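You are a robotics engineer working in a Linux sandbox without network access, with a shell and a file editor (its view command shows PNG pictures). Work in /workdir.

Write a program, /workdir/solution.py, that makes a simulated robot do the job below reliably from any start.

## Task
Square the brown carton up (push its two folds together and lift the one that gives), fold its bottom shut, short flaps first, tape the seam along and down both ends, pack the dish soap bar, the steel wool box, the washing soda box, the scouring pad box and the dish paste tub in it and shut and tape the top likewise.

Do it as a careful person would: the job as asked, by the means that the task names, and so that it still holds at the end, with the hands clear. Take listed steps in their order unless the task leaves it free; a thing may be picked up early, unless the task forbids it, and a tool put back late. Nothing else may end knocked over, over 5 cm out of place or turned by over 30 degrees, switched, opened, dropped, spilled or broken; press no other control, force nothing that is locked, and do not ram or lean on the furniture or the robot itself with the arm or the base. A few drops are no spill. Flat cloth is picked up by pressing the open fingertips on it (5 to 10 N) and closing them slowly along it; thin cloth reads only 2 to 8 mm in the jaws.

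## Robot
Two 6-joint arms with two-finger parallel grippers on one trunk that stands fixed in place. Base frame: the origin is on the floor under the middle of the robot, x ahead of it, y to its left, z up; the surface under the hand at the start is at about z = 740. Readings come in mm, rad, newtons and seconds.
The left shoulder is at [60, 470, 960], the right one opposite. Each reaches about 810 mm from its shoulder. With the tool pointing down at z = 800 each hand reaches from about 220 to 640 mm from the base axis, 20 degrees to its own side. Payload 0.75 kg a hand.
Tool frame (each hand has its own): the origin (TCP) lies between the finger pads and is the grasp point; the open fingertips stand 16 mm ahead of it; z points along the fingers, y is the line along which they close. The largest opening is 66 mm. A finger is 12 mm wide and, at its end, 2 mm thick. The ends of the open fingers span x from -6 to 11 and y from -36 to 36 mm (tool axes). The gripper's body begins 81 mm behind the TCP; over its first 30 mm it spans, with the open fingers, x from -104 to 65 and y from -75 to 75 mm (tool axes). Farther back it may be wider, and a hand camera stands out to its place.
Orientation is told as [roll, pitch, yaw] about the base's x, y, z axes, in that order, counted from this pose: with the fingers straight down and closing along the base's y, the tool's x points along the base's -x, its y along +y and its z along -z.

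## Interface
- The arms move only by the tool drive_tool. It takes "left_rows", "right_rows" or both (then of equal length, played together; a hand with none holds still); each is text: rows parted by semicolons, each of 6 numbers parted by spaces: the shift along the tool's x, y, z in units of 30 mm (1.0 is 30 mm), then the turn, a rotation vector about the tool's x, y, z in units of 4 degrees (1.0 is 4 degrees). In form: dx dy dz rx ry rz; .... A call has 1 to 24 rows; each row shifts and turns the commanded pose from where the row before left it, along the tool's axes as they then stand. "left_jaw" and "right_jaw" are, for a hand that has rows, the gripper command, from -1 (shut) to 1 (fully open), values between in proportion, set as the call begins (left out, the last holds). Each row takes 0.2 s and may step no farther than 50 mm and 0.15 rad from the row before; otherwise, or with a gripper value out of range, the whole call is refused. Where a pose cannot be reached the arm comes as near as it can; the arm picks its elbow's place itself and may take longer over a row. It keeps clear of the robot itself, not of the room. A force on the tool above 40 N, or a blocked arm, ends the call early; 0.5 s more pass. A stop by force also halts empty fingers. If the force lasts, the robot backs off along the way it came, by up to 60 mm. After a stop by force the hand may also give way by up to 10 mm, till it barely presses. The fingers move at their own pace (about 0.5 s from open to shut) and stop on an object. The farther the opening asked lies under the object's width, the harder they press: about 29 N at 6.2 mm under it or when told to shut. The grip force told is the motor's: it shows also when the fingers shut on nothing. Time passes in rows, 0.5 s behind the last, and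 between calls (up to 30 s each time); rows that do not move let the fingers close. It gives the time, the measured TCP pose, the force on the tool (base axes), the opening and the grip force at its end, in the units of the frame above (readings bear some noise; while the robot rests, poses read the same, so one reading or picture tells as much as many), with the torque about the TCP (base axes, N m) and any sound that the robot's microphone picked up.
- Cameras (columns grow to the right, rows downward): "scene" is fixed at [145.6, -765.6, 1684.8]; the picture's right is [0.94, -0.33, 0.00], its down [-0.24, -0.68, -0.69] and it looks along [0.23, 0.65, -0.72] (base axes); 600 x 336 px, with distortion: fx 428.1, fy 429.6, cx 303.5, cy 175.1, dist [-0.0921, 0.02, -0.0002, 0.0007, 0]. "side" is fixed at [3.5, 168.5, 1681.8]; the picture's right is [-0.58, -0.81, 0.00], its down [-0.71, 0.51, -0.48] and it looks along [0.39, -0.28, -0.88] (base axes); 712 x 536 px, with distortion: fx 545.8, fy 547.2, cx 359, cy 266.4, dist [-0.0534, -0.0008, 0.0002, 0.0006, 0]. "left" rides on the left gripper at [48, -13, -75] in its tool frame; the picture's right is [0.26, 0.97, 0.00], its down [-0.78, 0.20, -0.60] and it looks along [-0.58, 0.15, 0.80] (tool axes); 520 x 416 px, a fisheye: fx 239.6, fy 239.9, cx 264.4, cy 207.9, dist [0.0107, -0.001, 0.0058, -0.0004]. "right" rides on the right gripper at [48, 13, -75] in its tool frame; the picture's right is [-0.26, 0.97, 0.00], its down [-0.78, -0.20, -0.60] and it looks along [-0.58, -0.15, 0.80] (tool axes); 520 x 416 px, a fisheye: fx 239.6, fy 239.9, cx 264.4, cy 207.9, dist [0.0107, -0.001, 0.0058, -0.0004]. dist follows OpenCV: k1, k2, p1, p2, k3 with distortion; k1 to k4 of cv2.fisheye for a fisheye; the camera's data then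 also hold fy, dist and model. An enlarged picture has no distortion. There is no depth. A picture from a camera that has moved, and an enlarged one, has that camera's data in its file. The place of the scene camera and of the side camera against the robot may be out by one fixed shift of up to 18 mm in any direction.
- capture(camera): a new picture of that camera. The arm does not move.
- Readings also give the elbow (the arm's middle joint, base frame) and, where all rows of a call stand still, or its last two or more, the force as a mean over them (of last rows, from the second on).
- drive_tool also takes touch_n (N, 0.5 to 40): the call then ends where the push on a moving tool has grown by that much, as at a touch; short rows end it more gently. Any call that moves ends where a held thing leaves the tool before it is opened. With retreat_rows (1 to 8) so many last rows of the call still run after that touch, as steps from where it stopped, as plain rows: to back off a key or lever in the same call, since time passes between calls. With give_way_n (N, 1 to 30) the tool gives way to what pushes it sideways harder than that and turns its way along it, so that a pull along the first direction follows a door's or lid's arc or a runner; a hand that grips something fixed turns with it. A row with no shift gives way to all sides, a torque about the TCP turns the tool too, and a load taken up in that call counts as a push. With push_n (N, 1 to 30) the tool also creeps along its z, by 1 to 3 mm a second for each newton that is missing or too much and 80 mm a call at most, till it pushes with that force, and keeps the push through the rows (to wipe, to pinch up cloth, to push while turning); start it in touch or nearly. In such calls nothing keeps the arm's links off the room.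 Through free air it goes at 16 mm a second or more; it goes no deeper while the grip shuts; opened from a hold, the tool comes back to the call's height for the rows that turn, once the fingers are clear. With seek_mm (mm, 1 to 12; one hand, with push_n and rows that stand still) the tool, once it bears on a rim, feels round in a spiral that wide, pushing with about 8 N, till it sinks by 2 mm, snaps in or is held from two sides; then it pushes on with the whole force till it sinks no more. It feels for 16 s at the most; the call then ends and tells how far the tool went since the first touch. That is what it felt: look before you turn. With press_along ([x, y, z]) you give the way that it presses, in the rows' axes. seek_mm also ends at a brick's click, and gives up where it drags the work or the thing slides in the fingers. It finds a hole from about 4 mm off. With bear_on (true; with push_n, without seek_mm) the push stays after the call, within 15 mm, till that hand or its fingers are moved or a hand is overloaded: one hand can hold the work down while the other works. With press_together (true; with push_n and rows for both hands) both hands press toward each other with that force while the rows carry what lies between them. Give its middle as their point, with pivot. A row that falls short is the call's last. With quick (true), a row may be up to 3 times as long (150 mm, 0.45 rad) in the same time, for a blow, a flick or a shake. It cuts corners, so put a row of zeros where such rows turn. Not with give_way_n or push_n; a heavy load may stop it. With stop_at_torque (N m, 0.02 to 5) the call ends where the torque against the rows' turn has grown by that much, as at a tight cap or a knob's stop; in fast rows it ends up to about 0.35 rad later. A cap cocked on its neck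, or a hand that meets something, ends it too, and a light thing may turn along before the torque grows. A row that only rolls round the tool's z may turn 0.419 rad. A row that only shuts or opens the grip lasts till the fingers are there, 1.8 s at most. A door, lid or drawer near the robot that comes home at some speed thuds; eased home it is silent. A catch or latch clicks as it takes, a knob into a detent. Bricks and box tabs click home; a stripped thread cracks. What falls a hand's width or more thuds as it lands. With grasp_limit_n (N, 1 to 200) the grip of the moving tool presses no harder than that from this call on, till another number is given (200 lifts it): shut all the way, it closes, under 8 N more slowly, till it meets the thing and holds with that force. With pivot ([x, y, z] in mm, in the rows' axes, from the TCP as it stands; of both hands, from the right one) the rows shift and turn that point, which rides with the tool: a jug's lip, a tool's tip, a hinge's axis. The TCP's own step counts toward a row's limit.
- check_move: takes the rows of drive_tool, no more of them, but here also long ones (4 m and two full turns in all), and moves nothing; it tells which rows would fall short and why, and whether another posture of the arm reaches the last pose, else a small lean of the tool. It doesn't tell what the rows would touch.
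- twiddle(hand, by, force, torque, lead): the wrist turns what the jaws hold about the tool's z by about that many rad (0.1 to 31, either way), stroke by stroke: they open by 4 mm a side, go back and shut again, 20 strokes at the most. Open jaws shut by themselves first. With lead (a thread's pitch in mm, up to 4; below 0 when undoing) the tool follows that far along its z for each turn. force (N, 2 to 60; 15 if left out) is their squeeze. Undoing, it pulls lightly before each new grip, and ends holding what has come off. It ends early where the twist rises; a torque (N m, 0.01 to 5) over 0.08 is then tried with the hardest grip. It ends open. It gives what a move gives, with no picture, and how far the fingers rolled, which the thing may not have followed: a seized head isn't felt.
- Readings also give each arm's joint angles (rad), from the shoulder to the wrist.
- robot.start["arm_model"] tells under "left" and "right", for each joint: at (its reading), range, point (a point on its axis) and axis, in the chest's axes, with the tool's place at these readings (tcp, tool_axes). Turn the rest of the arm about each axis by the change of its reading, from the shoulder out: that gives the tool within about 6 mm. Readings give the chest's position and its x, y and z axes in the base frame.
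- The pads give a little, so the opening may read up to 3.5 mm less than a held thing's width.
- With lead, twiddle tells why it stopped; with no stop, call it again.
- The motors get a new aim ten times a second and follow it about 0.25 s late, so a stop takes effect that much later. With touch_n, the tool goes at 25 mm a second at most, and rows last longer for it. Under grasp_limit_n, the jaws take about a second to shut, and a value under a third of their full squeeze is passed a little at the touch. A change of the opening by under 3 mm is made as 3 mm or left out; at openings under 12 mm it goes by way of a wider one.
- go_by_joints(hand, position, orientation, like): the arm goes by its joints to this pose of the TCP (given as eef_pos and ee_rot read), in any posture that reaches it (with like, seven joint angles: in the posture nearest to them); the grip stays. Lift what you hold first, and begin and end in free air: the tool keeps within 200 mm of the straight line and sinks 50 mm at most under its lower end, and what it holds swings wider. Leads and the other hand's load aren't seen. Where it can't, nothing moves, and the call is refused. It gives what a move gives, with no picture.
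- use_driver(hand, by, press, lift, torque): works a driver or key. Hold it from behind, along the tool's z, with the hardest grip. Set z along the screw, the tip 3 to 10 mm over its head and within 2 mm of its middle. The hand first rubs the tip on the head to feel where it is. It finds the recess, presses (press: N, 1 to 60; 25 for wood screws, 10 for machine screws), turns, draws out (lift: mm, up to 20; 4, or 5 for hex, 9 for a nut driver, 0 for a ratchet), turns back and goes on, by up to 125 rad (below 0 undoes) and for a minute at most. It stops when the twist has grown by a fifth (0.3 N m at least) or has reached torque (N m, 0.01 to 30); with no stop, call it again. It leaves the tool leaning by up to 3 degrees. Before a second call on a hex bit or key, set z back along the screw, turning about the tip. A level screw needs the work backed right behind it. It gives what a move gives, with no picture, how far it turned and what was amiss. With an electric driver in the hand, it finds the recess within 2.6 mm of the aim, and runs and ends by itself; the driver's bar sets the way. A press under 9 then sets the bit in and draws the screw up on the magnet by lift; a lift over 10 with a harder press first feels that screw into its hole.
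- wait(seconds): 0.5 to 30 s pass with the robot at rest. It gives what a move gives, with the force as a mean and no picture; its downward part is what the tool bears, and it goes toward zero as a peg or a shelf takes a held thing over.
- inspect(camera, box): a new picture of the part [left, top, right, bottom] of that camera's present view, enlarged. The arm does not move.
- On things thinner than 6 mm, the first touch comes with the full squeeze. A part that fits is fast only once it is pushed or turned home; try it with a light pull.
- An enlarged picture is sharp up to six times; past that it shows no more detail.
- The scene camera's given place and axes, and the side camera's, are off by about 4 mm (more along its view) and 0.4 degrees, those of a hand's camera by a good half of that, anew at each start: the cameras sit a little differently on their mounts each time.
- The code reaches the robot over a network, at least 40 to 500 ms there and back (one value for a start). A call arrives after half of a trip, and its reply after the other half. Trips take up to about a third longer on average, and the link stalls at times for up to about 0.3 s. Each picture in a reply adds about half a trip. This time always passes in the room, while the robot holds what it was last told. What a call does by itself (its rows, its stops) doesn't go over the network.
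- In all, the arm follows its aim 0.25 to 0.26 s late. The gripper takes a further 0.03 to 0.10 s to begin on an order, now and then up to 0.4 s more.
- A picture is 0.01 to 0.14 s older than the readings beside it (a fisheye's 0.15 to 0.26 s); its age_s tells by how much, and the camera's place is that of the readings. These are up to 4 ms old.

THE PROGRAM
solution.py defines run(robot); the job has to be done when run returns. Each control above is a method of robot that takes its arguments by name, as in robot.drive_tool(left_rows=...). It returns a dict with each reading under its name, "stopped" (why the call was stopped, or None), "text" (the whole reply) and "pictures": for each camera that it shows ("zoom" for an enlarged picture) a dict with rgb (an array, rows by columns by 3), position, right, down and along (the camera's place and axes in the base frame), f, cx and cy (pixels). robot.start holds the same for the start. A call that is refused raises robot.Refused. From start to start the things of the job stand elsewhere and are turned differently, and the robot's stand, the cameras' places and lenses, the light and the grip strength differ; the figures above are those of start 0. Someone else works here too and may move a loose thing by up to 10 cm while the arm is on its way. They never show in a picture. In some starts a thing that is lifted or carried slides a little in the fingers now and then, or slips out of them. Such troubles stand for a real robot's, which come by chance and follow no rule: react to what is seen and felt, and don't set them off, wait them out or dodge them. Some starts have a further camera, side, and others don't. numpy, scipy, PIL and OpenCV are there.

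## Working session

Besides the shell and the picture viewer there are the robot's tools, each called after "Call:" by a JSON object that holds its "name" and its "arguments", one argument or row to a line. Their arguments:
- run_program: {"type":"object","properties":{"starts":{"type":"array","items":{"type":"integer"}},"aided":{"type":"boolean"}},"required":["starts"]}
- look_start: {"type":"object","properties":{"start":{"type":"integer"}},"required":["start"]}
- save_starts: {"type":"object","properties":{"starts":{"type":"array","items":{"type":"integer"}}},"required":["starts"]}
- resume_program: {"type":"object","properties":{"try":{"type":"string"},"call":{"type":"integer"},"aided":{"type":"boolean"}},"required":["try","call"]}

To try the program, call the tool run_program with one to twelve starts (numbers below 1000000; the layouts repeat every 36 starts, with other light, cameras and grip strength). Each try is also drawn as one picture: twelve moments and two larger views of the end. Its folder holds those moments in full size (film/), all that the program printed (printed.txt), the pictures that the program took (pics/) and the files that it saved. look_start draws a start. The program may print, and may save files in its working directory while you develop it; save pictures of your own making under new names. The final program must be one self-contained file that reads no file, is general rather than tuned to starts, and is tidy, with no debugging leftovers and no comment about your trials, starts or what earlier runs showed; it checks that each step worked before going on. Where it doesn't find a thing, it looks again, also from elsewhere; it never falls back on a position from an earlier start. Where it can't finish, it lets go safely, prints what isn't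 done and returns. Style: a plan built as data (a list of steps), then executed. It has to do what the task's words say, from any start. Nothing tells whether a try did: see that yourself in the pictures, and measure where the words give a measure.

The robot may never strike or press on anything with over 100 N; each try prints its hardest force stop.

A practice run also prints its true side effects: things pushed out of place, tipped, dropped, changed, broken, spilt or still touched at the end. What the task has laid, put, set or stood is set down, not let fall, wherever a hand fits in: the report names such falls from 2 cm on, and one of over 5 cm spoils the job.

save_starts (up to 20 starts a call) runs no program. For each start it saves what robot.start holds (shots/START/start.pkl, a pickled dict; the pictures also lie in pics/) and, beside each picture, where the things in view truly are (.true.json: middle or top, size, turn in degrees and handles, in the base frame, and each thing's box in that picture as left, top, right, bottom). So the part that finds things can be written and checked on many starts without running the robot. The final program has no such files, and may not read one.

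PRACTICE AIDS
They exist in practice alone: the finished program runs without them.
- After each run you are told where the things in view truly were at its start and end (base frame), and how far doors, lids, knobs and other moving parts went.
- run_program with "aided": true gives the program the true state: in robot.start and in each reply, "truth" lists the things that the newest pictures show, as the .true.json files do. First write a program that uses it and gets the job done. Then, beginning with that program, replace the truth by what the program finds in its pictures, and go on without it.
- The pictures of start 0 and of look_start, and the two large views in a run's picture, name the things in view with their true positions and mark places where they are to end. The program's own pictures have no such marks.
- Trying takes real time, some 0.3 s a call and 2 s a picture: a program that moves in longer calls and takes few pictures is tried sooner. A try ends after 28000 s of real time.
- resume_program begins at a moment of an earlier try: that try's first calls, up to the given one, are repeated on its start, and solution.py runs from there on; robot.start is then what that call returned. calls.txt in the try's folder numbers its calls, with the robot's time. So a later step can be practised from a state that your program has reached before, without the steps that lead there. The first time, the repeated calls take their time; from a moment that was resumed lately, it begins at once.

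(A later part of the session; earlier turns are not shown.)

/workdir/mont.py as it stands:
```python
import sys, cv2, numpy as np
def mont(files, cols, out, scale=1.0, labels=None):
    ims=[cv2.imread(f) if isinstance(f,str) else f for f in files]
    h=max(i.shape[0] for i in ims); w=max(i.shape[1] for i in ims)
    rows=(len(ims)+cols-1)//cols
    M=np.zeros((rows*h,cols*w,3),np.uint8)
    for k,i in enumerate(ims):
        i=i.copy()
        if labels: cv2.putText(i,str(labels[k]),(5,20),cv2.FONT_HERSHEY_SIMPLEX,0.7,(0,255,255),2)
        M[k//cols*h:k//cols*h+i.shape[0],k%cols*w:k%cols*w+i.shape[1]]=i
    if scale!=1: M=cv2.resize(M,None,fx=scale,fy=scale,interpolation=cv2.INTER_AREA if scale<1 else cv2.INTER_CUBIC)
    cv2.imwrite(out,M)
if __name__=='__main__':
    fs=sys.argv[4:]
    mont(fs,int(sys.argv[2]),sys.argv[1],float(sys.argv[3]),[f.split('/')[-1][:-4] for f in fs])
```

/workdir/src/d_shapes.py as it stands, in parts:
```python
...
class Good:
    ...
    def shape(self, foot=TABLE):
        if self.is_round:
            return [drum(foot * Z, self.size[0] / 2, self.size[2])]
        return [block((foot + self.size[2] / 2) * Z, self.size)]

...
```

```bash
cd /workdir && for s in 24; do echo "=== $s"; cut -c1-300 runs/069_start$s/log.txt | grep -v "^      rigid" | awk '/== 2 /{p=1} p' | grep -v "eyes.*standing.* [01]\.[89]" | sed 's/Kb=90 Fb=90 Lb=9. Rb=9. //; s/F\[[^]]*\] r/r/' | cut -c1-235; done
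```

```text
=== 24
== 2 draw the tape gun nearer done at call 62 t=130
#70 up: l[412.8 283.8 743.6] d[5.8 6.4 2.6] r[414.6  84.  880.6] d[ 4.5  5.9 31.1] F[-5. -7. 15.] Lw=98 box[402.5 188.5 816.5] 91 tilt2
   eyes #82 lying carton: [408.84, 174.62, 90.71, 92.86] 0.92 463
== 3 square the carton up done at call 82 t=192
#89 pinched: l[314.8 131.  894.5] d[ 1.4 -2.2  9. ] F[ 3. -1.  2.] Kb=-10 Lw=94 box[407.  178.5 820. ] 90 tilt4
== 4 stand it bottom up done at call 96 t=217
#103 over: l[347.5 174.3 879.2] d[ 1.3 -1.  -1.1] r[352.   12.5 876.7] d[ 3.  -3.8 -3.6] F[ 7. 18.  5.] Lb=147 Rb=148 box[344.  97. 861.] 90
== 5 fold the short bottom flaps done at call 108 t=250
   eyes #110 tape gun: [597.05, 127.56, 92.96] 0.99 118
#115 swung: r[520.1 -29.7 770.7] d[ 2.1  1.1 -1.3] F[ 9.  6. -5.] Lb=89 Rb=89 box[343.   99.5 861. ] 91
   eyes #118 tape gun: [589.12, 132.64, 65.83] 0.98 115
#125 gripped: r[542.9 -29.7 765.8] d[-1.8 -1.3 -2.1] F[3. 3. 0.] Lb=89 Rb=89 box[343.   99.5 861. ] 91
   eyes #130 tape gun: [577.41, 109.82, 65.94] 0.99 116
== 6 lay the tape gun ready done at call 131 t=286
#138 turned: l[371.9 165.7 953.7] d[-0.1  0.8  0.7] F[ 6. -6. -0.] Lb=89 Rb=89 box[339.  99. 863.] 137 tilt89
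#144 right folded: l[377.  173.7 950.4] d[4.7 8.5 0.3] r[310.3  99.7 915.6] d[-0.7  0.3  0.7] F[-5. -8. 23.] Kb=4 Fb=90 Lb=90 Rb=90 box[345. 107. 861.] 137
#154 left folded: l[401.1  84.2 912.5] d[ 0.2  0.1 -2.5] r[312.  101.2 915.3] d[1.  1.7 0.3] F[-2. -1. 21.] Kt=10 box[347. 109. 861.] 137
#158 held: l[383.2  61.6 913.5] d[-1.5 -0.9 -0.5] r[ 278.1   76.9 1017.6] d[-1.9  1.4 -1.9] F[ 2.  9. -1.] Kb=88 Fb=90 Lb=90 Rb=90 Kt=8 box[345.5 107.5 861. ] 137
== 7 fold the long bottom flaps done at call 160 t=334
   eyes #162 tape gun: [577.46, 109.42, 65.86] 0.99 116
#171 gripped: l[382.3  62.5 913.5] d[-2.4 -0.1 -0.5] r[554.6  -5.3 767.8] d[ 0.1 -1.1 -0.2] F[4. 3. 0.] Kb=88 Fb=90 Lb=90 Rb=90 box[345. 108. 861.] 137
   eyes #178 held gun: [-0.0, -0.05, -0.0, 4.09, 0.73, -3.92] 0.62 88 [472.04, -141.46, 853.53]
#179 plumb: l[382.7  52.8 914.9] d[-1.5 -1.2  0.9] r[ 443.  -117.7 1077. ] d[-1.8 -2.6  2. ] F[ 6.  5. -2.] Kb=87 Fb=90 Lb=90 Rb=90 Kt=4 box[344.  102.  864.5] 137
== 8 take the tape gun done at call 179 t=362
#182 roll -140 25: l[383.2  52.5 914.9] d[-1.  -1.5  0.9] r[ 301.8  154.1 1164.9] d[ 0.4 -3.7 10.2] F[ -4. -15. -11.] Kb=87 Fb=90 Lb=90 Rb=90 Kt=4 box[344.5 102.  864.5] 137
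#184 roll -108 -58: l[384.1  52.2 914.8] d[-0.1 -1.8  0.9] r[ 326.7  134.2 1076.9] d[ 2.3 -1.6  5.3] F[-2. 17. -1.] Kb=87 Fb=90 Lb=90 Rb=90 Kt=4 box[345.5 102.  865. ] 137
#186 roll -108 -15: l[384.3  52.  914.9] d[ 0.1 -2.   1. ] r[ 334.2  129.2 1122.8] d[ 9.3 -6.3  8.2] F[-1.  6. -6.] Kb=87 Fb=90 Lb=90 Rb=90 Kt=4 box[346. 102. 865.] 137
#188 roll -104 -58: l[384.6  52.  914.9] d[ 0.3 -2.   1. ] r[ 334.7  129.2 1077.5] d[ 7.1 -3.7  5.9] F[-1. 16. -1.] Kb=87 Fb=90 Lb=90 Rb=90 Kt=4 box[346. 102. 865.] 137
  [189] heard: rip
#190 roll -104 -15: l[384.8  51.7 914.7] d[ 0.6 -2.3  0.8] r[ 342.   124.  1120.1] d[14.1 -8.7  5.6] F[-4.  1. -9.] Kb=87 Fb=90 Lb=90 Rb=90 Kt=4 box[346. 102. 865.] 137
#192 roll -85 14: l[384.9  52.1 913.2] d[ 0.7 -1.9 -0.7] r[ 332.4  129.7 1149.3] d[ 4.9 -3.2  1.1] F[ -5. -10.  -4.] Kt=3 box[347.5 100.5 861. ] 137
#194 roll -30 14: l[384.9  52.1 913.2] d[ 0.7 -1.9 -0.8] r[ 352.4  110.8 1153.9] d[ 7.8 -5.7  1.8] F[-2. -5. -5.] Kt=3 box[347.5 100.5 861. ] 137
  [195] heard: snap
  [196] heard: rip, rip
  [197] heard: snap
#198 roll 108 14: l[416.8 101.1 913. ] d[-0.7 -2.4 -1.1] r[ 537.3  -71.  1099.5] d[ 4.9 -9.2 -8.8] F[-10.  -5.  -6.] Kt=5 box[379.5 149.  861. ] 137
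#200 roll 132 12: l[416.8 101.2 913.1] d[-0.7 -2.3 -1. ] r[ 582.7 -113.7 1065.6] d[-1.5 -3.   5.7] F[-10.  -3.  -5.] Kt=5 box[379.5 149.  861. ] 137
#202 roll 108 -10: l[416.8 101.4 913.1] d[-0.7 -2.1 -1. ] r[ 593.4 -121.6  969.1] d[ 0.8 -2.9  1.3] F[17. -4. -7.] Kt=5 box[379.5 149.  861. ] 137
#204 roll 108 -58: l[416.8 101.5 913.1] d[-0.7 -2.  -1. ] r[ 591.5 -119.9  919.8] d[-1.  -1.2  0.4] F[ 0. -7. -0.] Kt=5 box[379.5 149.5 861. ] 137
#206 roll 104 -10: l[416.7 101.6 913.1] d[-0.8 -1.9 -1. ] r[ 589.1 -116.4  969.8] d[-0.4 -0.5  2.1] F[18. -3. -8.] Kt=5 box[379.5 149.5 861. ] 137
#208 roll 104 -58: l[416.7 101.6 913.1] d[-0.8 -1.9 -1. ] r[ 584.9 -113.2  920.6] d[-4.4  2.7  1.2] F[ 2. -6. -0.] Kt=5 box[379.5 150.  861. ] 137
#210 roll 100 -10: l[416.6 101.8 913.1] d[-0.9 -1.7 -1. ] r[ 584.9 -112.7  970.6] d[-1.7  0.4  2.9] F[18. -5. -7.] Kt=5 box[379.5 150.  861. ] 137
#212 roll 100 -58: l[416.6 101.9 913.1] d[-0.9 -1.6 -1. ] r[ 582.7 -110.5  922. ] d[-3.8  2.6  2.5] F[ 5. -7. -0.] Kt=5 box[379.5 150.  861. ] 137
#215 roll 215 -20: l[416.6 101.9 913.1] d[-0.9 -1.6 -1. ] r[ 544.7  -77.7 1114.9] d[-0.1 -4.4  0.7] F[ 2.  0. -8.] Kt=5 box[379.5 150.  861. ] 137
== 9 tape the bottom done at call 217 t=444
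#219 tilted: r[ 568.7   25.7 1013.5] d[-0.2 -2.1  4.6] F[-10.  -6.  -2.] box[379.5 153.5 861. ] 137
#221 standing: r[573.3  35.2 971.7] d[ 0.3 -1.7  6.9] F[-9. -9.  1.] box[379.5 153.5 861. ] 137
#223 leaning: r[555.7  -3.7 954.2] d[ 1.1  0.3 20.7] F[7. 5. 2.] box[379.5 153.5 861. ] 137
#226 lying: r[557.4  -6.1 772.1] d[ 2.8 -2.   4.1] F[-10.  -8.   4.] box[379.5 153.5 861. ] 137
   eyes #230 tape gun: [586.05, 117.51, 65.31] 0.99 116
== 10 lay the tape gun down done at call 230 t=467
   eyes #235 tape: [[0.48, 0.42, 0.07], [-9.0, -9.0, -9.0]]
   eyes #235 tape: [[0.05, -0.01, -0.02, 0.26, 0.73, 0.0, -0.0, -0.01, -0.01, 0.01], [0.01, 0.01, 0.0, 0.54, 0.41, 0.0, 0.0, -9.0, -9.0, -9.0], [-9.0, -9.0, -9.0, -9.0, -9.0, -9.0, -9.0, -9.0, -9.0, -9.0]]
   eyes #235 tape: [[-9.0, -9.0, -9.0]]
== 11 check the tape done at call 235 t=469
  IKWARN #236 right near 309 far 631 room 0.16 q4 1.05 dq 0.51 [0.95, 0.92, 0.2, 0.03, 1.51, 0.03]
  IKWARN #237 right near 573 far 595 room 0.29 q4 1.08 dq 0.05 [0.97, 0.93, 0.54, 0.0, 1.16, 0.09]
   eyes #242 standing carton: [347.39, 85.64, 94.93, 90.56, 90.0, 91.91, 90.08] 1.0 306
#248 squeezed: l[342.6 190.7 827.6] d[ 3.6  3.8 -0.5] r[358.1 -18.4 824.3] d[ 1.8 -3.  -3.6] F[ -3. -22.   4.] Kb=90 Lb=90 Rb=90 box[350.  91. 861.] 97
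#250 lifted: l[340.5 190.  865. ] d[ 1.6  3.2 -3. ] r[358.2 -18.4 860.2] d[ 2.  -2.9 -7.7] F[  2. -16.  -5.] Lt=7 box[349.5  90.  896. ] 98
#252 half: l[343.2 184.6 866.6] d[ 1.2  2.4 -1.3] r[356.5 -24.6 861.2] d[ 5.8 -4.  -6.7] F[  9. -11.  -5.] Fb=90 Lb=90 Rb=90 Lt=5 box[313.5  82.5 871.5] 94 tilt3
#254 rolled: l[348.1 180.8 863.4] d[ 2.9  3.3 -4.5] r[351.8 -28.6 862.7] d[ 6.6 -3.1 -5.1] F[  8. -14.  -4.] Fb=90 Lb=90 Rb=90 Lt=5 box[341.   80.  832.5] 88 tilt89
#256 set: l[347.  180.9 824.5] d[ 1.8  3.4 -1.5] r[351.  -28.4 824.1] d[ 5.7 -2.9 -1.8] F[  2. -20.   3.] Fb=90 Lb=90 Rb=90 Lt=5 box[340.  80. 794.] 88
== 12 turn the carton over done at call 260 t=519
#270 turned: l[279.6 144.8 882.7] d[-0.4  1.  -1. ] F[-2.  6. -1.] Fb=90 Lb=90 box[306.5  76.5 793. ] 180
   eyes #275 standing carton: [312.13, 70.04, 181.9, -1.36, 3.64, 1.39, 0.42] 1.01 270
== 13 place it for packing done at call 275 t=542
   eyes #277 dish soap bar: [300.44, -95.95, 267.09] 0.75
#285 taken: r[302.4 -69.2 760.5] d[0.6 0.7 0.4] F[ 4.  5. -1.] box[307.   76.5 793. ] 180
   eyes #287 standing carton: [310.07, 71.57, 181.64, -1.36, 3.64, -0.44, -0.79] 1.0 135
#292 over box: r[292.7 111.6 884.2] d[ 0.8  0.5 -0.8] F[ 7. 14. -0.] Fb=90 Lb=90 box[307.   76.5 793. ] 180 soap[ 18 -12 883] y2 t8
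#294 down: r[293.7 116.9 769.8] d[ 1.8 -0.2  2.8] F[2. 2. 1.] box[307.   76.5 793. ] 180 soap[ 18 -18 766] y2 t3
#299 behind: r[329.1 121.2 777.2] d[2.3 3.  8.1] F[0. 0. 3.] box[307.   76.5 793. ] 180 soap[ 17 -17 761] y2 t5
#303 pushed: r[304.6 119.3 777. ] d[5.8 1.8 7.9] F[ 8. 12. -1.] box[285.5  76.5 793. ] 184 soap[ 18 -18 761] y4 t5
== 14 pack the dish soap bar done at call 305 t=582
   eyes #307 washing soda box: [464.31, -77.09, 270.67] 0.88
#315 taken: r[463.9 -55.7 765.4] d[-0.2  0.4 -0.6] F[-1. -0.  3.] Kb=90 Rb=90 box[285.5  76.5 792.5] 184 soap[ 18 -18 761] y4 t6
#323 over box: r[303.5 114.9 889. ] d[1.4 1.8 3.9] F[ 9. 16. -1.] Fb=90 Rb=90 box[285.5  76.5 793. ] 184 soda[-18 -20 885] y4 t7 soap[ 18 -18 761] y4 t6
#325 down: r[307.4 125.2 799.1] d[ 5.8  5.7 25.9] F[-2. -3. 11.] box[285.5  76.5 793. ] 184 soda[-22 -30 793] y3 t2 soap[ 17 -19 762] y4 t6
#330 behind: r[273.2 116.6 785.7] d[ 3.9  0.8 10.6] F[1. 2. 3.] box[285.5  76.5 793. ] 184 soda[-41 -32 770] y18 t90 soap[ 17 -19 761] y5 t6
#334 pushed: r[300.7 121.7 786.6] d[ 1.1  2.8 11.5] F[ -7. -12.   3.] box[290.5  78.5 793. ] 184 soda[-66 -33 770] y9 t90 soap[ 18 -19 761] y4 t6
== 15 pack the washing soda box done at call 336 t=625
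   eyes #338 steel wool box: [388.22, -88.3, 252.22] 0.88
#345 taken: r[395.9 -65.5 769.2] d[ 0.5  0.4 -0.8] F[1. 1. 4.] Kb=90 Fb=90 Rb=90 box[290.   79.  792.5] 184 soda[-67 -32 770] y8 t90 soap[ 18 -18 761] y4 t6
#352 over box: r[298.7 114.5 884.6] d[-1.1  0.2 -0.4] F[ 9. 14.  0.] Fb=90 Rb=90 box[290.5  78.5 793. ] 184 soda[-67 -33 770] y8 t90 wool[ -8 -16 879] y2 t8 soap[ 18 -19 761] y4 t6
#354 down: r[302.1 127.4 803.9] d[ 2.6  6.5 26.7] F[ 1.  1. 15.] box[290.5  79.5 793. ] 184 soda[-67 -32 770] y8 t90 wool[-10 -28 797] y1 t4 soap[ 17 -20 763] y5 t6
  [355] right hand out of reach, approached as far as the arm can: row 1 (row 1: the arm can't take that pose from this posture; short by 0.0 mm and 0.052 rad)
== 16 pack the steel wool box done at call 358 t=656
   eyes #360 scouring pad box: [580.11, -114.15, 258.01] 0.85
#365 taken: r[586.2 -88.1 766.9] d[ 0.7  0.6 -1.1] F[-2. -1.  5.] Rb=90 box[290.5  79.5 792.5] 184 soda[-67 -32 770] y8 t90 wool[ -7 -26 794] y3 t6 soap[ 17 -19 761] y5 t6
#370 over box: r[306.5 115.2 885.2] d[-0.6 -0.   0.2] F[ -6. -14.  -2.] Fb=90 Rb=90 box[290.5  79.5 793. ] 184 soda[-67 -32 770] y8 t90 pad[-15 -11 882] y2 t8 wool[ -7 -26 794] y3 t6 soap[ 17 -19 761] y5 t6
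#372 down: r[311.3 129.3 839.4] d[ 4.7  7.3 24.2] F[ 2.  3. 16.] Kb=90 Fb=90 Rb=90 box[290.5  79.5 792.5] 184 tilt89 soda[-67 -32 770] y8 t90 pad[-20 -25 834] y1 t3 wool[ -9 -29 794] y3 t7 soap[ 17 -21 762] y4 t6
  [373] right hand out of reach, approached as far as the arm can: row 1 (row 1: the arm can't take that pose from this posture; short by 0.0 mm and 0.07 rad)
#378 behind: r[274.  122.7 832.3] d[ 2.3  4.4 15.2] F[-0. -2. 12.] Kb=90 Fb=90 Lb=90 box[290.5  79.5 793. ] 184 tilt89 soda[-67 -32 770] y8 t90 pad[ 18 -29 835] y3 t5 wool[ -9 -29 793] y3 t5 soap[ 17 -21 761] y4 t6
#382 pushed: r[299.3 122.1 817.4] d[-0.1  1.6  0.5] F[ -8. -12.   1.] Kb=90 Fb=90 Rb=90 box[293.   82.5 793. ] 184 soda[-66 -32 770] y8 t90 pad[  3 -26 834] y-4 t6 wool[-10 -30 793] y3 t6 soap[ 16 -21 761] y4 t6
== 17 pack the scouring pad box done at call 384 t=693
   eyes #386 dish paste tub: [601.51, -254.15, 0.07] 0.71
#393 taken: r[ 601.1 -255.2  762.1] d[-0.4 -1.1 -1.9] F[ 9.  2. -0.] 
  IKWARN #396 right near 442 far 587 room 0.44 q4 0.87 dq 0.18 [1.09, 0.78, 0.66, 0.22, 1.45, -0.59]
  IKWARN #397 right near 551 far 586 room 0.32 q4 1.32 dq 0.03 [1.12, 0.9, 0.69, 0.21, 1.32, -0.59]
  IKWARN #398 right near 571 far 586 room 0.32 q4 1.32 dq 0.00 [1.12, 0.9, 0.69, 0.21, 1.32, -0.59]
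  IKWARN #399 right near 571 far 586 room 0.32 q4 1.32 dq 0.00 [1.12, 0.9, 0.69, 0.21, 1.32, -0.59]
  IKWARN #400 right near 571 far 586 room 0.32 q4 1.32 dq 0.00 [1.12, 0.9, 0.69, 0.21, 1.32, -0.59]
#401 over box: r[299.9 103.5 891.8] d[0.1 1.7 6.8] F[ 7. 13.  1.] Fb=90 Rb=90 box[293.   82.5 793. ] 184 soda[-66 -32 770] y8 t90 paste[ -5 -23 890] y65 t3 pad[  3 -26 834] y-4 t6 wool[-10 -30 793] y3 t6 soap[ 16 -21 761] y4 t6
  IKWARN #402 right near 572 far 587 room 0.26 q4 1.11 dq 0.04 [1.12, 0.96, 0.67, 0.19, 1.3, -0.58]
#403 down: r[306.3 120.8 867. ] d[ 6.7 11.7 55.8] F[ -6. -16.  25.] Fb=90 Rb=90 box[293.   82.5 793. ] 184 tilt89 soda[-66 -32 770] y8 t90 paste[-10 -38 869] y66 t5 pad[  1 -30 832] y-3 t5 wool[-11 -31 793] y3 t5 soap[ 16 -22 761] y5 t
  IKWARN #405 right near 573 far 589 room 0.26 q4 1.13 dq 0.05 [1.12, 0.96, 0.65, 0.19, 1.33, -0.58]
== 18 pack the dish paste tub done at call 406 t=727
#417 turned: l[445.2  37.9 881.9] d[-1.5 -2.1 -1.8] F[10. -9. -1.] Fb=90 Lb=90 box[369.   11.5 793. ] 90 soda[-66 -33 770] y8 t90 paste[-66 -39 854] y61 t28 pad[-22 -29 834] y1 t25 wool[-17 -31 792] y4 t25 soap[ 16 -21 761] y6 t5
== 19 place the carton for closing done at call 422 t=749
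  [428] stopped in row 5 (right hand): the force on the tool passed its limit at 40 N (the readings are from after the stop); the commanded pose is now the measured one
#430 over: l[404.7  94.1 807.1] d[ 1.9  6.3 -3.8] r[405.1 -59.4 859. ] d[-0.1 -0.   0.2] F[ 1. -0.  4.] Fb=90 Lb=90 Rb=90 Lt=148 Rt=57 box[375.5  18.  792.5] 92 soda[-65 -32 770] y9 t90 paste[-69 -41 818] y7 t85 pad[-20 -29 833] y1 t21
#436 behind: l[284.5  69.7 896.3] d[-0.2 -0.  -0.5] r[405.5 -59.5 859.9] d[ 0.2 -0.1  1.1] F[-0. -1.  4.] Fb=90 Rb=90 Lt=89 Rt=55 box[376.   18.5 792.5] 92 soda[-65 -32 770] y8 t90 paste[-69 -41 818] y7 t85 pad[-20 -28 833] y1 t21 wool
#438 trapped: l[360.4  70.9 846.4] d[ 0.8  2.4 -1.2] r[410.5 -63.5 859.8] d[ 5.1 -4.1  1. ] F[ 1. -1.  3.] Kb=90 Rb=90 Lt=89 Rt=54 box[425.5  17.5 792. ] 63 soda[-65 -32 770] y8 t90 paste[-70 -41 818] y7 t85 pad[-21 -29 832] y1 t21 woo
   eyes #443 standing carton: [418.71, 26.37, 71.06, -7.29, 88.5, 29.96, 88.03] 0.48 192
   eyes #443 standing carton: [430.98, 19.76, 61.14, -1.64, 88.38, 52.35, 88.0] 0.6 235
   eyes #453 standing carton: [426.83, 21.0, 64.36, -1.53, 87.12, 18.27, 87.82] 0.43 332
   eyes #453 standing carton: [430.55, 19.28, 61.88, -0.65, 88.04, 52.36, 87.78] 0.68 512
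== 20 fold the short top flaps done at call 453 t=820
  IKWARN #454 left near 288 far 645 room 0.12 q4 1.29 dq 0.11 [-0.67, 1.1, 0.2, -0.39, 1.79, 1.36]
  IKWARN #455 left near 582 far 605 room 0.12 q4 1.79 dq 0.00 [-0.67, 1.1, 0.2, -0.39, 1.79, 1.36]
  [455] left hand out of reach, approached as far as the arm can: row 1 (row 1: the arm is stretched; short by 7.0 mm and 0.035 rad)
  IKWARN #457 left near 584 far 604 room 0.15 q4 1.75 dq 0.00 [-0.66, 1.08, 0.28, -0.41, 1.75, 1.4]
  IKWARN #458 left near 584 far 604 room 0.15 q4 1.75 dq 0.00 [-0.66, 1.08, 0.28, -0.41, 1.75, 1.4]
  IKWARN #459 left near 593 far 632 room 0.04 q4 1.71 dq 0.08 [-0.67, 1.18, 0.2, -0.39, 1.71, 1.4]
  IKWARN #460 left near 594 far 605 room 0.04 q4 1.71 dq 0.00 [-0.67, 1.18, 0.2, -0.39, 1.71, 1.4]
  IKWARN #461 left near 594 far 605 room 0.04 q4 1.71 dq 0.00 [-0.67, 1.18, 0.2, -0.39, 1.71, 1.4]
  IKWARN #462 left near 594 far 605 room 0.04 q4 1.71 dq 0.00 [-0.67, 1.18, 0.2, -0.39, 1.71, 1.4]
  IKWARN #463 left near 594 far 605 room 0.04 q4 1.71 dq 0.00 [-0.67, 1.18, 0.2, -0.39, 1.71, 1.4]
  IKWARN #464 left near 393 far 608 room 0.04 q4 0.66 dq 0.36 [-0.66, 1.18, 0.2, -0.38, 1.69, 1.34]
#467 turned: l[371.8 108.6 882.8] d[-0.2  0.5 -0.9] F[ 4. -6. -1.] Kb=90 Fb=90 Lb=90 Lt=89 Rt=30 box[393.5  42.5 792.5] 82 soda[-65 -33 770] y8 t90 paste[-69 -42 818] y7 t85 pad[-21 -30 832] y0 t19 wool[-17 -31 792] y3 t19 soap[ 17 -22
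#473 right folded: l[371.8 113.1 875.7] d[-0.1  4.9 -5. ] r[312.1  37.4 838.1] d[ 1.1 -4.7 -7.5] F[ -8. -18.  22.] Kb=90 Rb=90 Kt=-4 Lt=89 Rt=30 box[394.  46. 793.] 82 soda[-65 -33 770] y9 t90 paste[-70 -42 818] y7 t85 pad[-21 -30 832]
   eyes #477 standing carton: [390.36, -16.62, 151.47, 1.08, 90.0, 88.38, 90.07] 0.14 24
   eyes #477 standing carton: [426.04, -34.93, 178.43, 0.37, 90.0, 89.7, 89.62] 0.4 53
   eyes #482 standing carton: [397.94, 30.44, 137.36, 2.76, 90.0, 88.67, 89.91] 0.22 79
   eyes #482 standing carton: [434.44, 26.53, 109.32, 2.11, 90.0, 79.78, 89.9] 0.3 87
TROUBLE in 21 fold the long top flaps : the standing carton was not found
```

```bash
cd /workdir && for s in 20 4 9 24; do echo "== $s"; grep -A1 "^#.* roll " runs/069_start$s/log.txt | grep -v "^--" | paste - - | sed 's/: l\[.*rigid/ /' | head -12 | cut -c1-120; done; ls runs/069_start20 | grep n_ | tr '\n' ' '; head -5 runs/069_start20/calls.txt | cut -c1-300
```

```text
== 20
#160 roll -140 25 [-142.8   -2.3   25. ] lean 24 F[  4.3 -10.1  -9.2] M[ 14.  -24.1   4. ] w21.6
#162 roll -108 -58 [-108.3   -0.4  -65.2] lean 24 F[-8.9  6.  -5.4] M[  6.7  79.9 -13. ] w22.5
#164 roll -108 -15 [-93.2   3.2 -20.7] lean 22 F[-3.7  1.1 -8.8] M[14.3 35.3  9. ] w22.8
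#166 roll -104 -58 [-96.4   1.4 -64.4] lean 23 F[-11.2   9.5  -1.8] M[-10.3  78.5 -19. ] w23.4
#168 roll -104 -15 [-81.3   4.8 -23.5] lean 21 F[-4.   1.6 -8.9] M[17.1 42.4  8. ] w23.7
#170 roll -100 -58 [-83.9   2.7 -65.7] lean 22 F[-11.3  10.7  -1.2] M[-14.5  94.1 -25. ] w24.6
#172 roll -100 -15 [-68.1   5.7 -24.1] lean 20 F[-4.7  1.9 -8.9] M[15.8 50.8  9. ] w24.6
#174 roll -85 14 [-93.9  -5.    4.5] lean 20 F[-0.2 -6.5 -2.2] M[ 0.4 87.7  6. ] w21.9
#176 roll -30 14 [-58.1  -4.8   4.4] lean 16 F[-5.   1.9 -4. ] M[ 57.9 151.8 -20. ] w24.3
#180 roll 108 14 [122.8  -3.2  -4.8] lean 42 F[-4.3 -8.7 -6.5] M[ 14.6 -48.9 -16. ] w21.6
#182 roll 132 12 [129.8   2.5  17.6] lean 63 F[-5.2 -6.8 -4.4] M[  9.6 -62.3 -17. ] w21.6
#184 roll 108 -10 [88.3 -2.5 -6.5] lean 84 F[ 7.   8.7 -7.4] M[ 21. -51.  19.] w21.6
== 4
#184 roll -140 25 [-141.8   -1.    24.1] lean 24 F[ 5.8 -7.6 -8.5] M[ 11.  -17.4   8. ] w21.6
#186 roll -108 -58 [-109.2   -0.3  -62.4] lean 25 F[-11.1   7.4  -3.3] M[-29.3  76.4 -27. ] w22.5
#188 roll -108 -15 [-95.    3.6 -20.1] lean 23 F[-3.9  2.4 -7.4] M[ 2.2 61.6 18. ] w22.5
#190 roll -104 -58 [-96.3   1.2 -64.1] lean 24 F[-12.9   8.8  -4. ] M[ -9.   84.7 -30. ] w23.4
#192 roll -104 -15 [-81.5   6.  -22.2] lean 21 F[-5.9  3.7 -6.6] M[-23.5  40.5  -2. ] w23.7
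#194 roll -100 -58 [-84.    3.2 -64. ] lean 22 F[-10.4   5.9  -4.9] M[  3.4 101.9 -14. ] w24.3
#196 roll -100 -15 [-68.3   7.5 -22.9] lean 20 F[-4.9  2.6 -9.1] M[ 8.4 68.1 12. ] w24.6
#198 roll -85 14 [-95.3  -6.6   7.7] lean 21 F[ 1.4 -7.4 -2.4] M[-1.5 99.7 16. ] w21.9
#200 roll -30 14 [-29.6  -1.3  13.5] lean 12 F[-0.9  0.2 -0.2] M[13.7 50.5 11. ] w24.0
#204 roll 108 14 [115.7  -0.8   9.7] lean 43 F[-3.7 -6.5 -2.4] M[  2.8   0.1 -10. ] w22.2
#206 roll 132 12 [129.9   1.7  19.7] lean 62 F[-5.2 -7.6 -4.2] M[ -6.4 -60.3 -15. ] w21.6
#208 roll 108 -10 [112.2   2.7  -8.4] lean 82 F[12.8  6.  -7.9] M[ 10.6 -96.    6. ] w23.7
== 9
#167 roll -140 25 [-145.7   -3.8   28.4] lean 25 F[ 2.9 -8.5 -9.5] M[ 21.6 -22.2   3. ] w21.8
#169 roll -108 -58 [-106.     0.1  -59.8] lean 24 F[-8.6  8.  -4. ] M[-5.2 94.1 -5. ] w22.7
#171 roll -108 -15 [-91.9   4.8 -16.1] lean 22 F[-2.5  1.1 -9.1] M[20.2 28.   8. ] w22.7
#173 roll -104 -58 [-97.5   0.5 -59.4] lean 24 F[-11.    7.1  -2.5] M[-15.9  83.7 -20. ] w23.4
#175 roll -104 -15 [-83.7   6.  -16.9] lean 22 F[-5.8  1.1 -9.7] M[15.6 55.7 12. ] w23.4
#177 roll -85 14 [-81.1  -0.   14. ] lean 19 F[ 2.2 -7.6 -0.6] M[-10.1  37.6   9. ] w21.8
#179 roll -30 14 [-23.8   1.   14.4] lean 10 F[-0.6  1.4 -1.5] M[21.5 23.8  6. ] w21.8
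#183 roll 108 14 [125.3   0.7   2.6] lean 41 F[-3.6 -7.8 -5.1] M[  2.2 -50.9 -18. ] w21.8
#185 roll 132 12 [132.5   6.5  22.1] lean 62 F[-5.7 -7.8 -4.1] M[-12.2 -64.9 -16. ] w21.8
#187 roll 108 -10 [118.3  10.7   3.3] lean 83 F[16.9  6.6 -6.8] M[  6.9 -68.7  32. ] w21.8
#189 roll 108 -58 [112.9   8.8 -55.9] lean 81 F[ 5.4 -3.3 -0.6] M[ -17.6 -106.6  -29. ] w22.6
#192 roll 215 -20 [210.1   3.4 -16.5] lean 21 F[ 1.2  2.1 -6.7] M[-13.6  -9.   18. ] w22.7
== 24
#182 roll -140 25 [-134.1    3.1   34.5] lean 24 F[  7.3 -13.8 -10.9] M[ 18.  -13.2   6. ] w21.7
#184 roll -108 -58 [-104.2    4.3  -52.9] lean 25 F[-12.9  11.2  -1. ] M[-25.7  70.7 -22. ] w22.8
#186 roll -108 -15 [-87.4   8.1  -9.3] lean 23 F[-4.6  3.5 -6.5] M[-20.8  43.7   7. ] w22.9
#188 roll -104 -58 [-90.    7.2 -53.8] lean 23 F[-11.8  11.   -1. ] M[-32.9  91.4 -22. ] w23.8
#190 roll -104 -15 [-74.8   9.7 -12.7] lean 22 F[-3.3 -1.9 -9. ] M[24.3 61.6 13. ] w23.9
#192 roll -85 14 [-71.4   4.6  13.7] lean 18 F[  3.6 -10.9  -3.9] M[19.7 21.4  3. ] w21.7
#194 roll -30 14 [-11.6   2.5  15.4] lean 10 F[ 2.3 -5.2 -4.8] M[21.6 15.   7. ] w21.7
#198 roll 108 14 [129.4  -5.3  -2.9] lean 42 F[ -4.  -10.6  -6.2] M[ -2.8 -53.7 -14. ] w21.7
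#200 roll 132 12 [132.   -1.2  19.1] lean 62 F[-5.  -8.8 -4.6] M[-12.3 -65.5 -10. ] w21.7
#202 roll 108 -10 [109.3  -0.2  -4. ] lean 83 F[15.2  8.9 -7.3] M[ -3.  -86.9  25. ] w22.0
#204 roll 108 -58 [108.3  -1.8 -58.4] lean 82 F[ 4.8 -4.5 -0.4] M[ -30.4 -104.6  -17. ] w22.1
#206 roll 104 -10 [102.9  -0.   -3.7] lean 83 F[15.1 10.1 -7.5] M[  -5.5 -101.7   12. ] w23.2
061_n_up.png 080_n_pinched.png 092_n_over.png 104_n_swung.png 118_n_turned.png 124_n_right_folded.png 134_n_left_folded.png 138_n_held.png 149_n_gripped.png 157_n_plumb.png 160_n_roll_-140_25.png 162_n_roll_-108_-58.png 164_n_roll_-108_-15.png 166_n_roll_-104_-58.png 168_n_roll_-104_-15.png 170_n_roll_-100_-58.png 172_n_roll_-100_-15.png 174_n_roll_-85_14.png 176_n_roll_-30_14.png 180_n_roll_108_14.png 182_n_roll_132_12.png 184_n_roll_108_-10.png 186_n_roll_108_-58.png 188_n_roll_104_-10.png 190_n_roll_104_-58.png 192_n_roll_100_-10.png 194_n_roll_100_-58.png 197_n_roll_215_-20.png 201_n_tilted.png 203_n_standing.png 205_n_leaning.png 208_n_lying.png 231_n_squeezed.png 233_n_lifted.png 235_n_half.png 237_n_rolled.png 239_n_set.png 1 3.0 s drive_tool
2 3.1 s capture
3 3.3 s capture
4 5.4 s drive_tool
5 5.4 s capture
```

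```bash
cd /workdir && R=runs/069_start20; python3 mont.py v/a.png 4 0.6 $R/157_n* $R/160_n* $R/162_n* $R/164_n* $R/170_n* $R/172_n* $R/174_n* $R/176_n* $R/180_n* $R/182_n* $R/184_n* $R/197_n*
```

```text
(no output)
```

View /workdir/v/a.png

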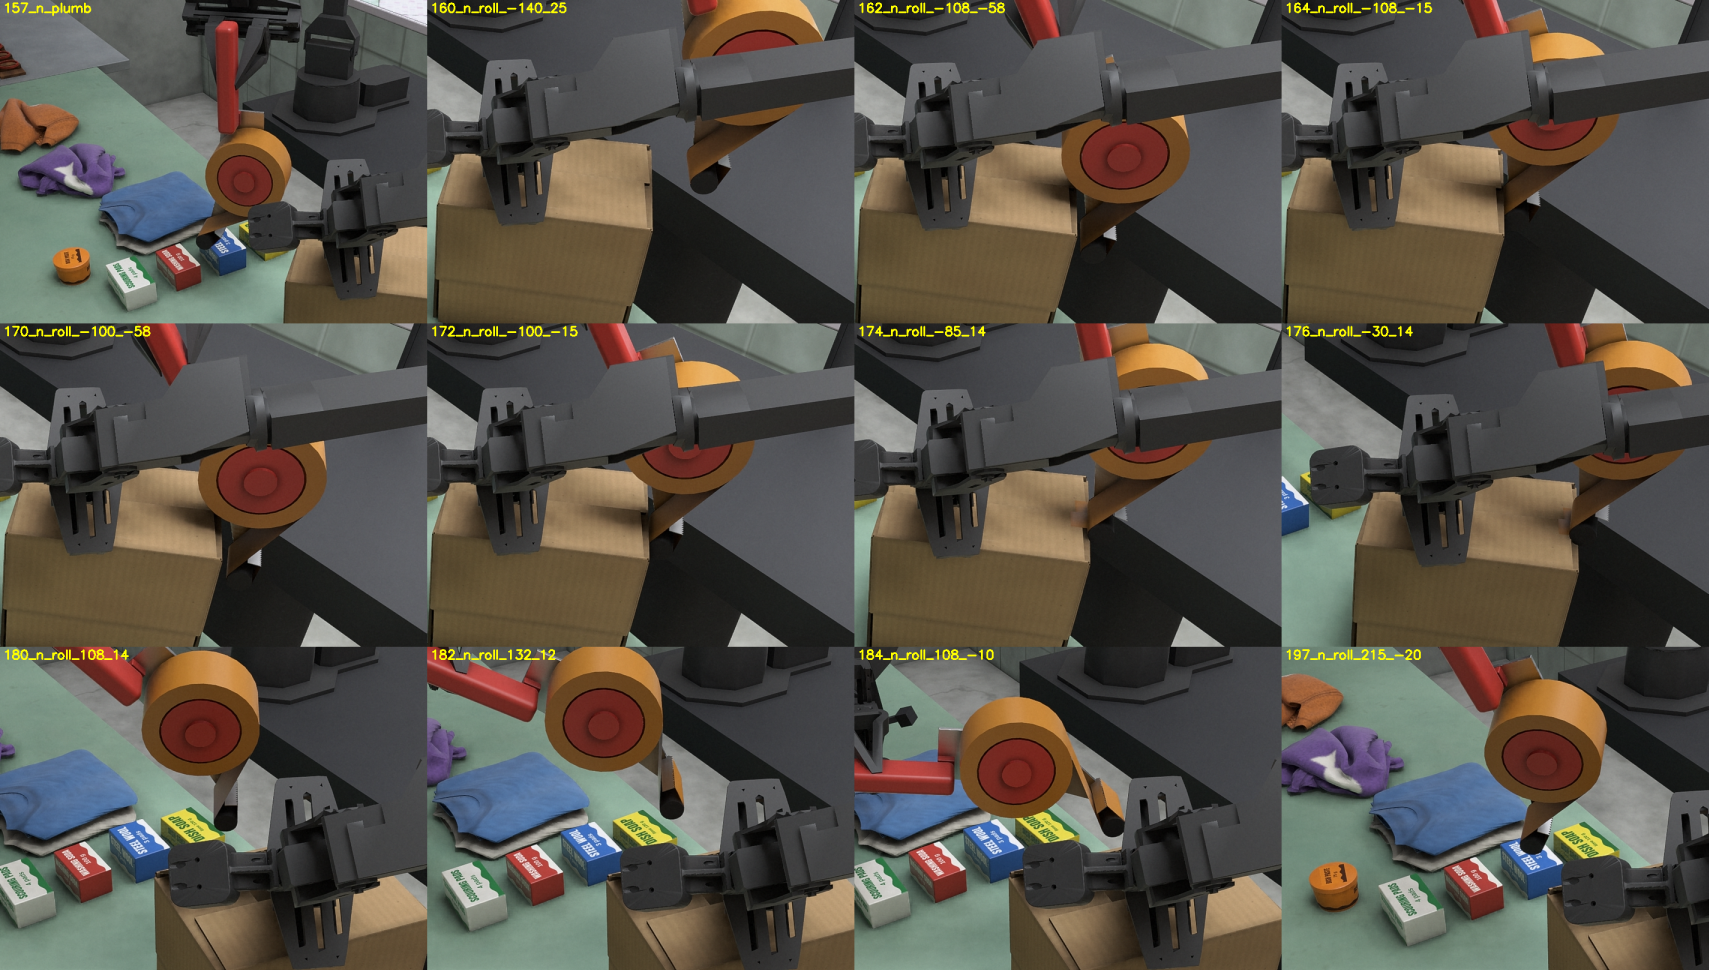

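```bash
cd /workdir && R=runs/069_start4; ls $R/pics | tail -22 | tr '\n' ' '; python3 mont.py v/a.png 3 1.0 $(ls $R/pics/*left*.png | tail -3) $R/153_n* $R/181_n* $R/204_n*
```

```text
252_zoom.json 252_zoom.png 255_zoom.json 255_zoom.png 257_zoom.json 257_zoom.png 260_zoom.json 260_zoom.png 264_right.json 264_right.png 266_left.json 266_left.png 267_right.json 267_right.png 269_left.json 269_left.png 272_left.json 272_left.png 275_right.json 275_right.png 277_right.json 277_right.png 
```

View /workdir/v/a.png

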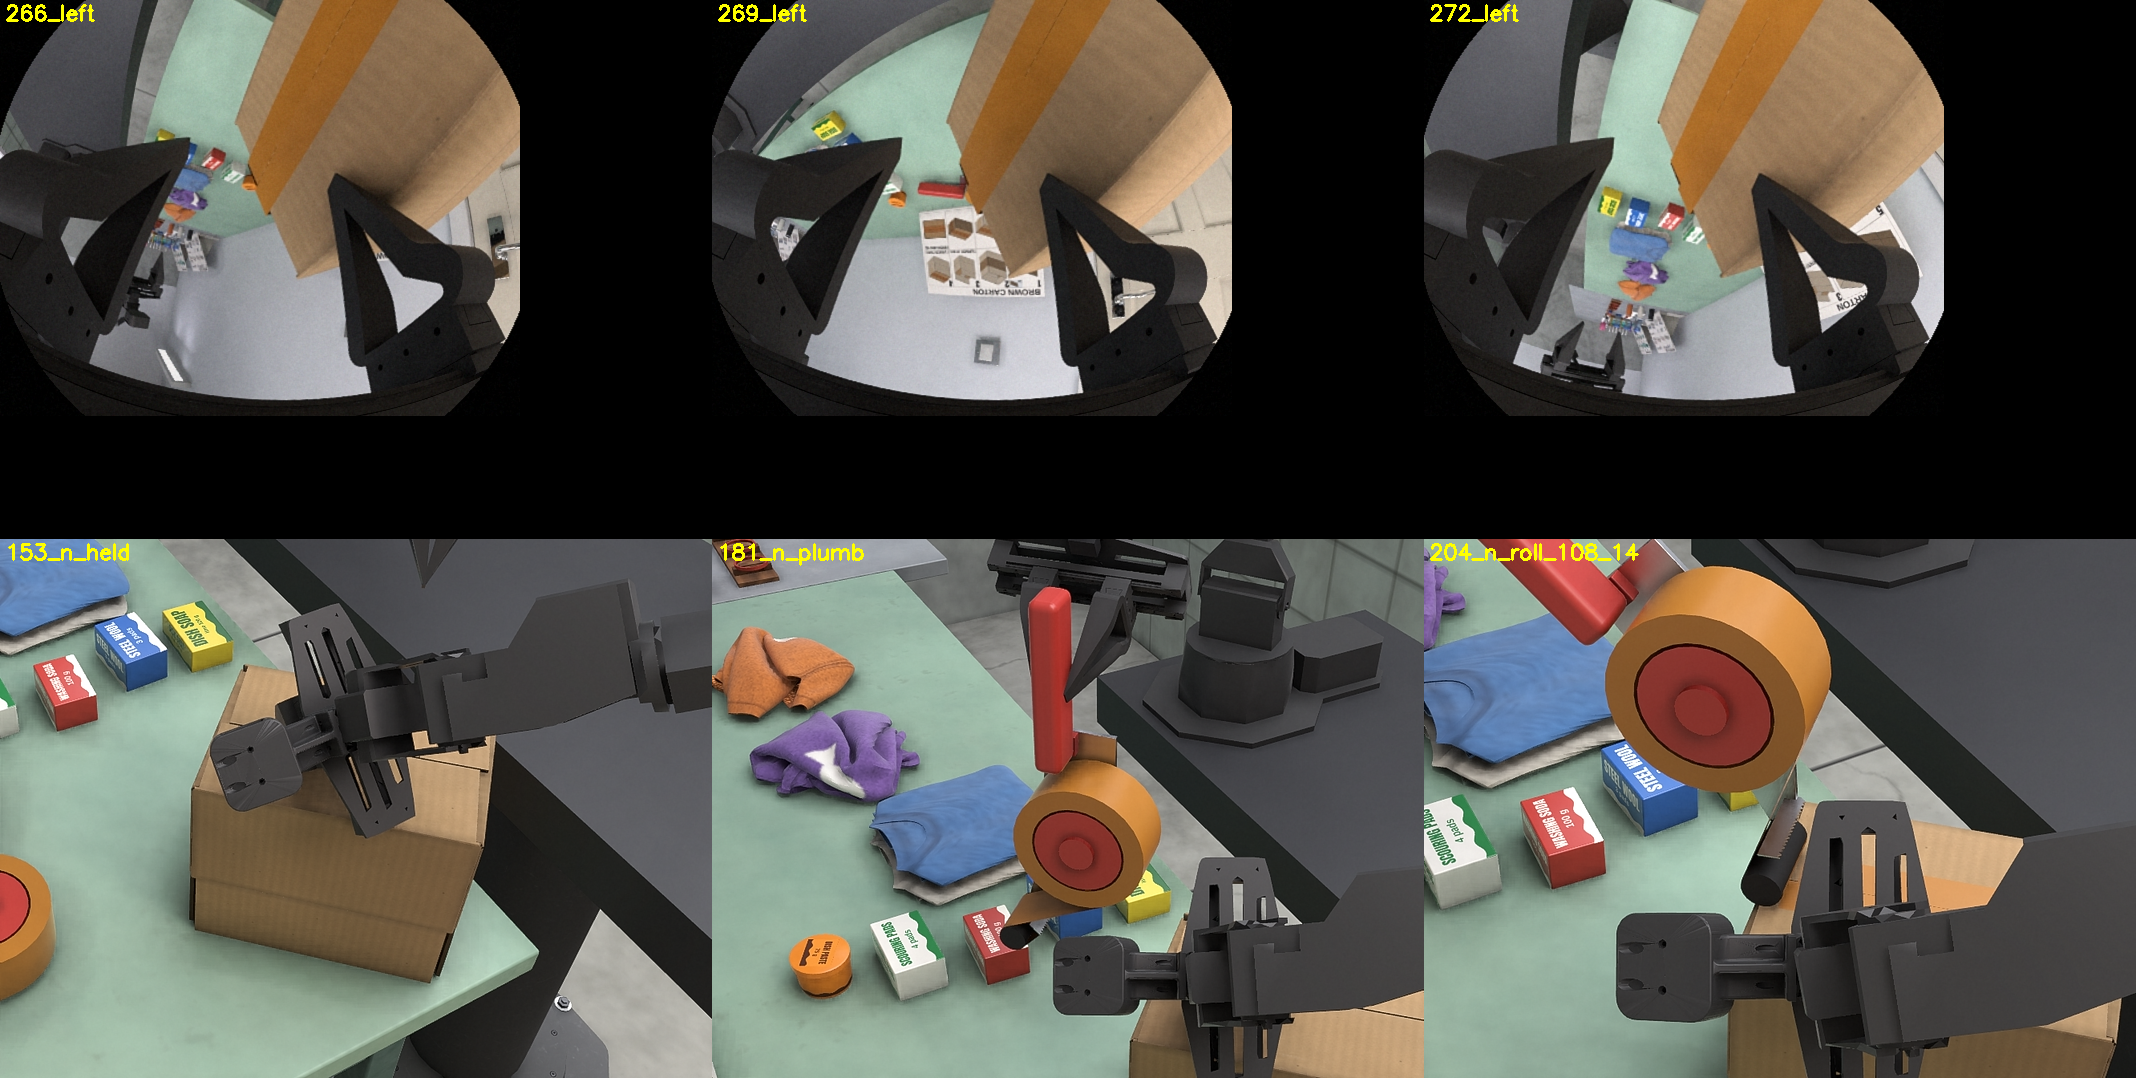

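```bash
cd /workdir && python3 - <<'E'
import cv2,numpy as np,glob
R='runs/069_start20/'
ims=[]
for f,b in (('149_n_gripped.png',None),('184_n_roll_108_-10.png',(250,100,712,440)),('162_n_roll_-108_-58.png',(250,150,600,480)),('160_n_roll_-140_25.png',(350,0,712,360)),('201_n_tilted.png',None),('205_n_leaning.png',None)):
    im=cv2.imread(R+f)
    if b: im=im[b[1]:b[3],b[0]:b[2]]
    im=cv2.resize(im,(640,int(640*im.shape[0]/im.shape[1])),interpolation=cv2.INTER_CUBIC); im=(255*(im/255.)**0.7).astype(np.uint8)
    c=np.zeros((620,640,3),np.uint8); c[:min(620,im.shape[0])]=im[:620]; ims.append(c)
cv2.imwrite('v/a.png',np.vstack([np.hstack(ims[:3]),np.hstack(ims[3:])]))
E
```

```text
(no output)
```

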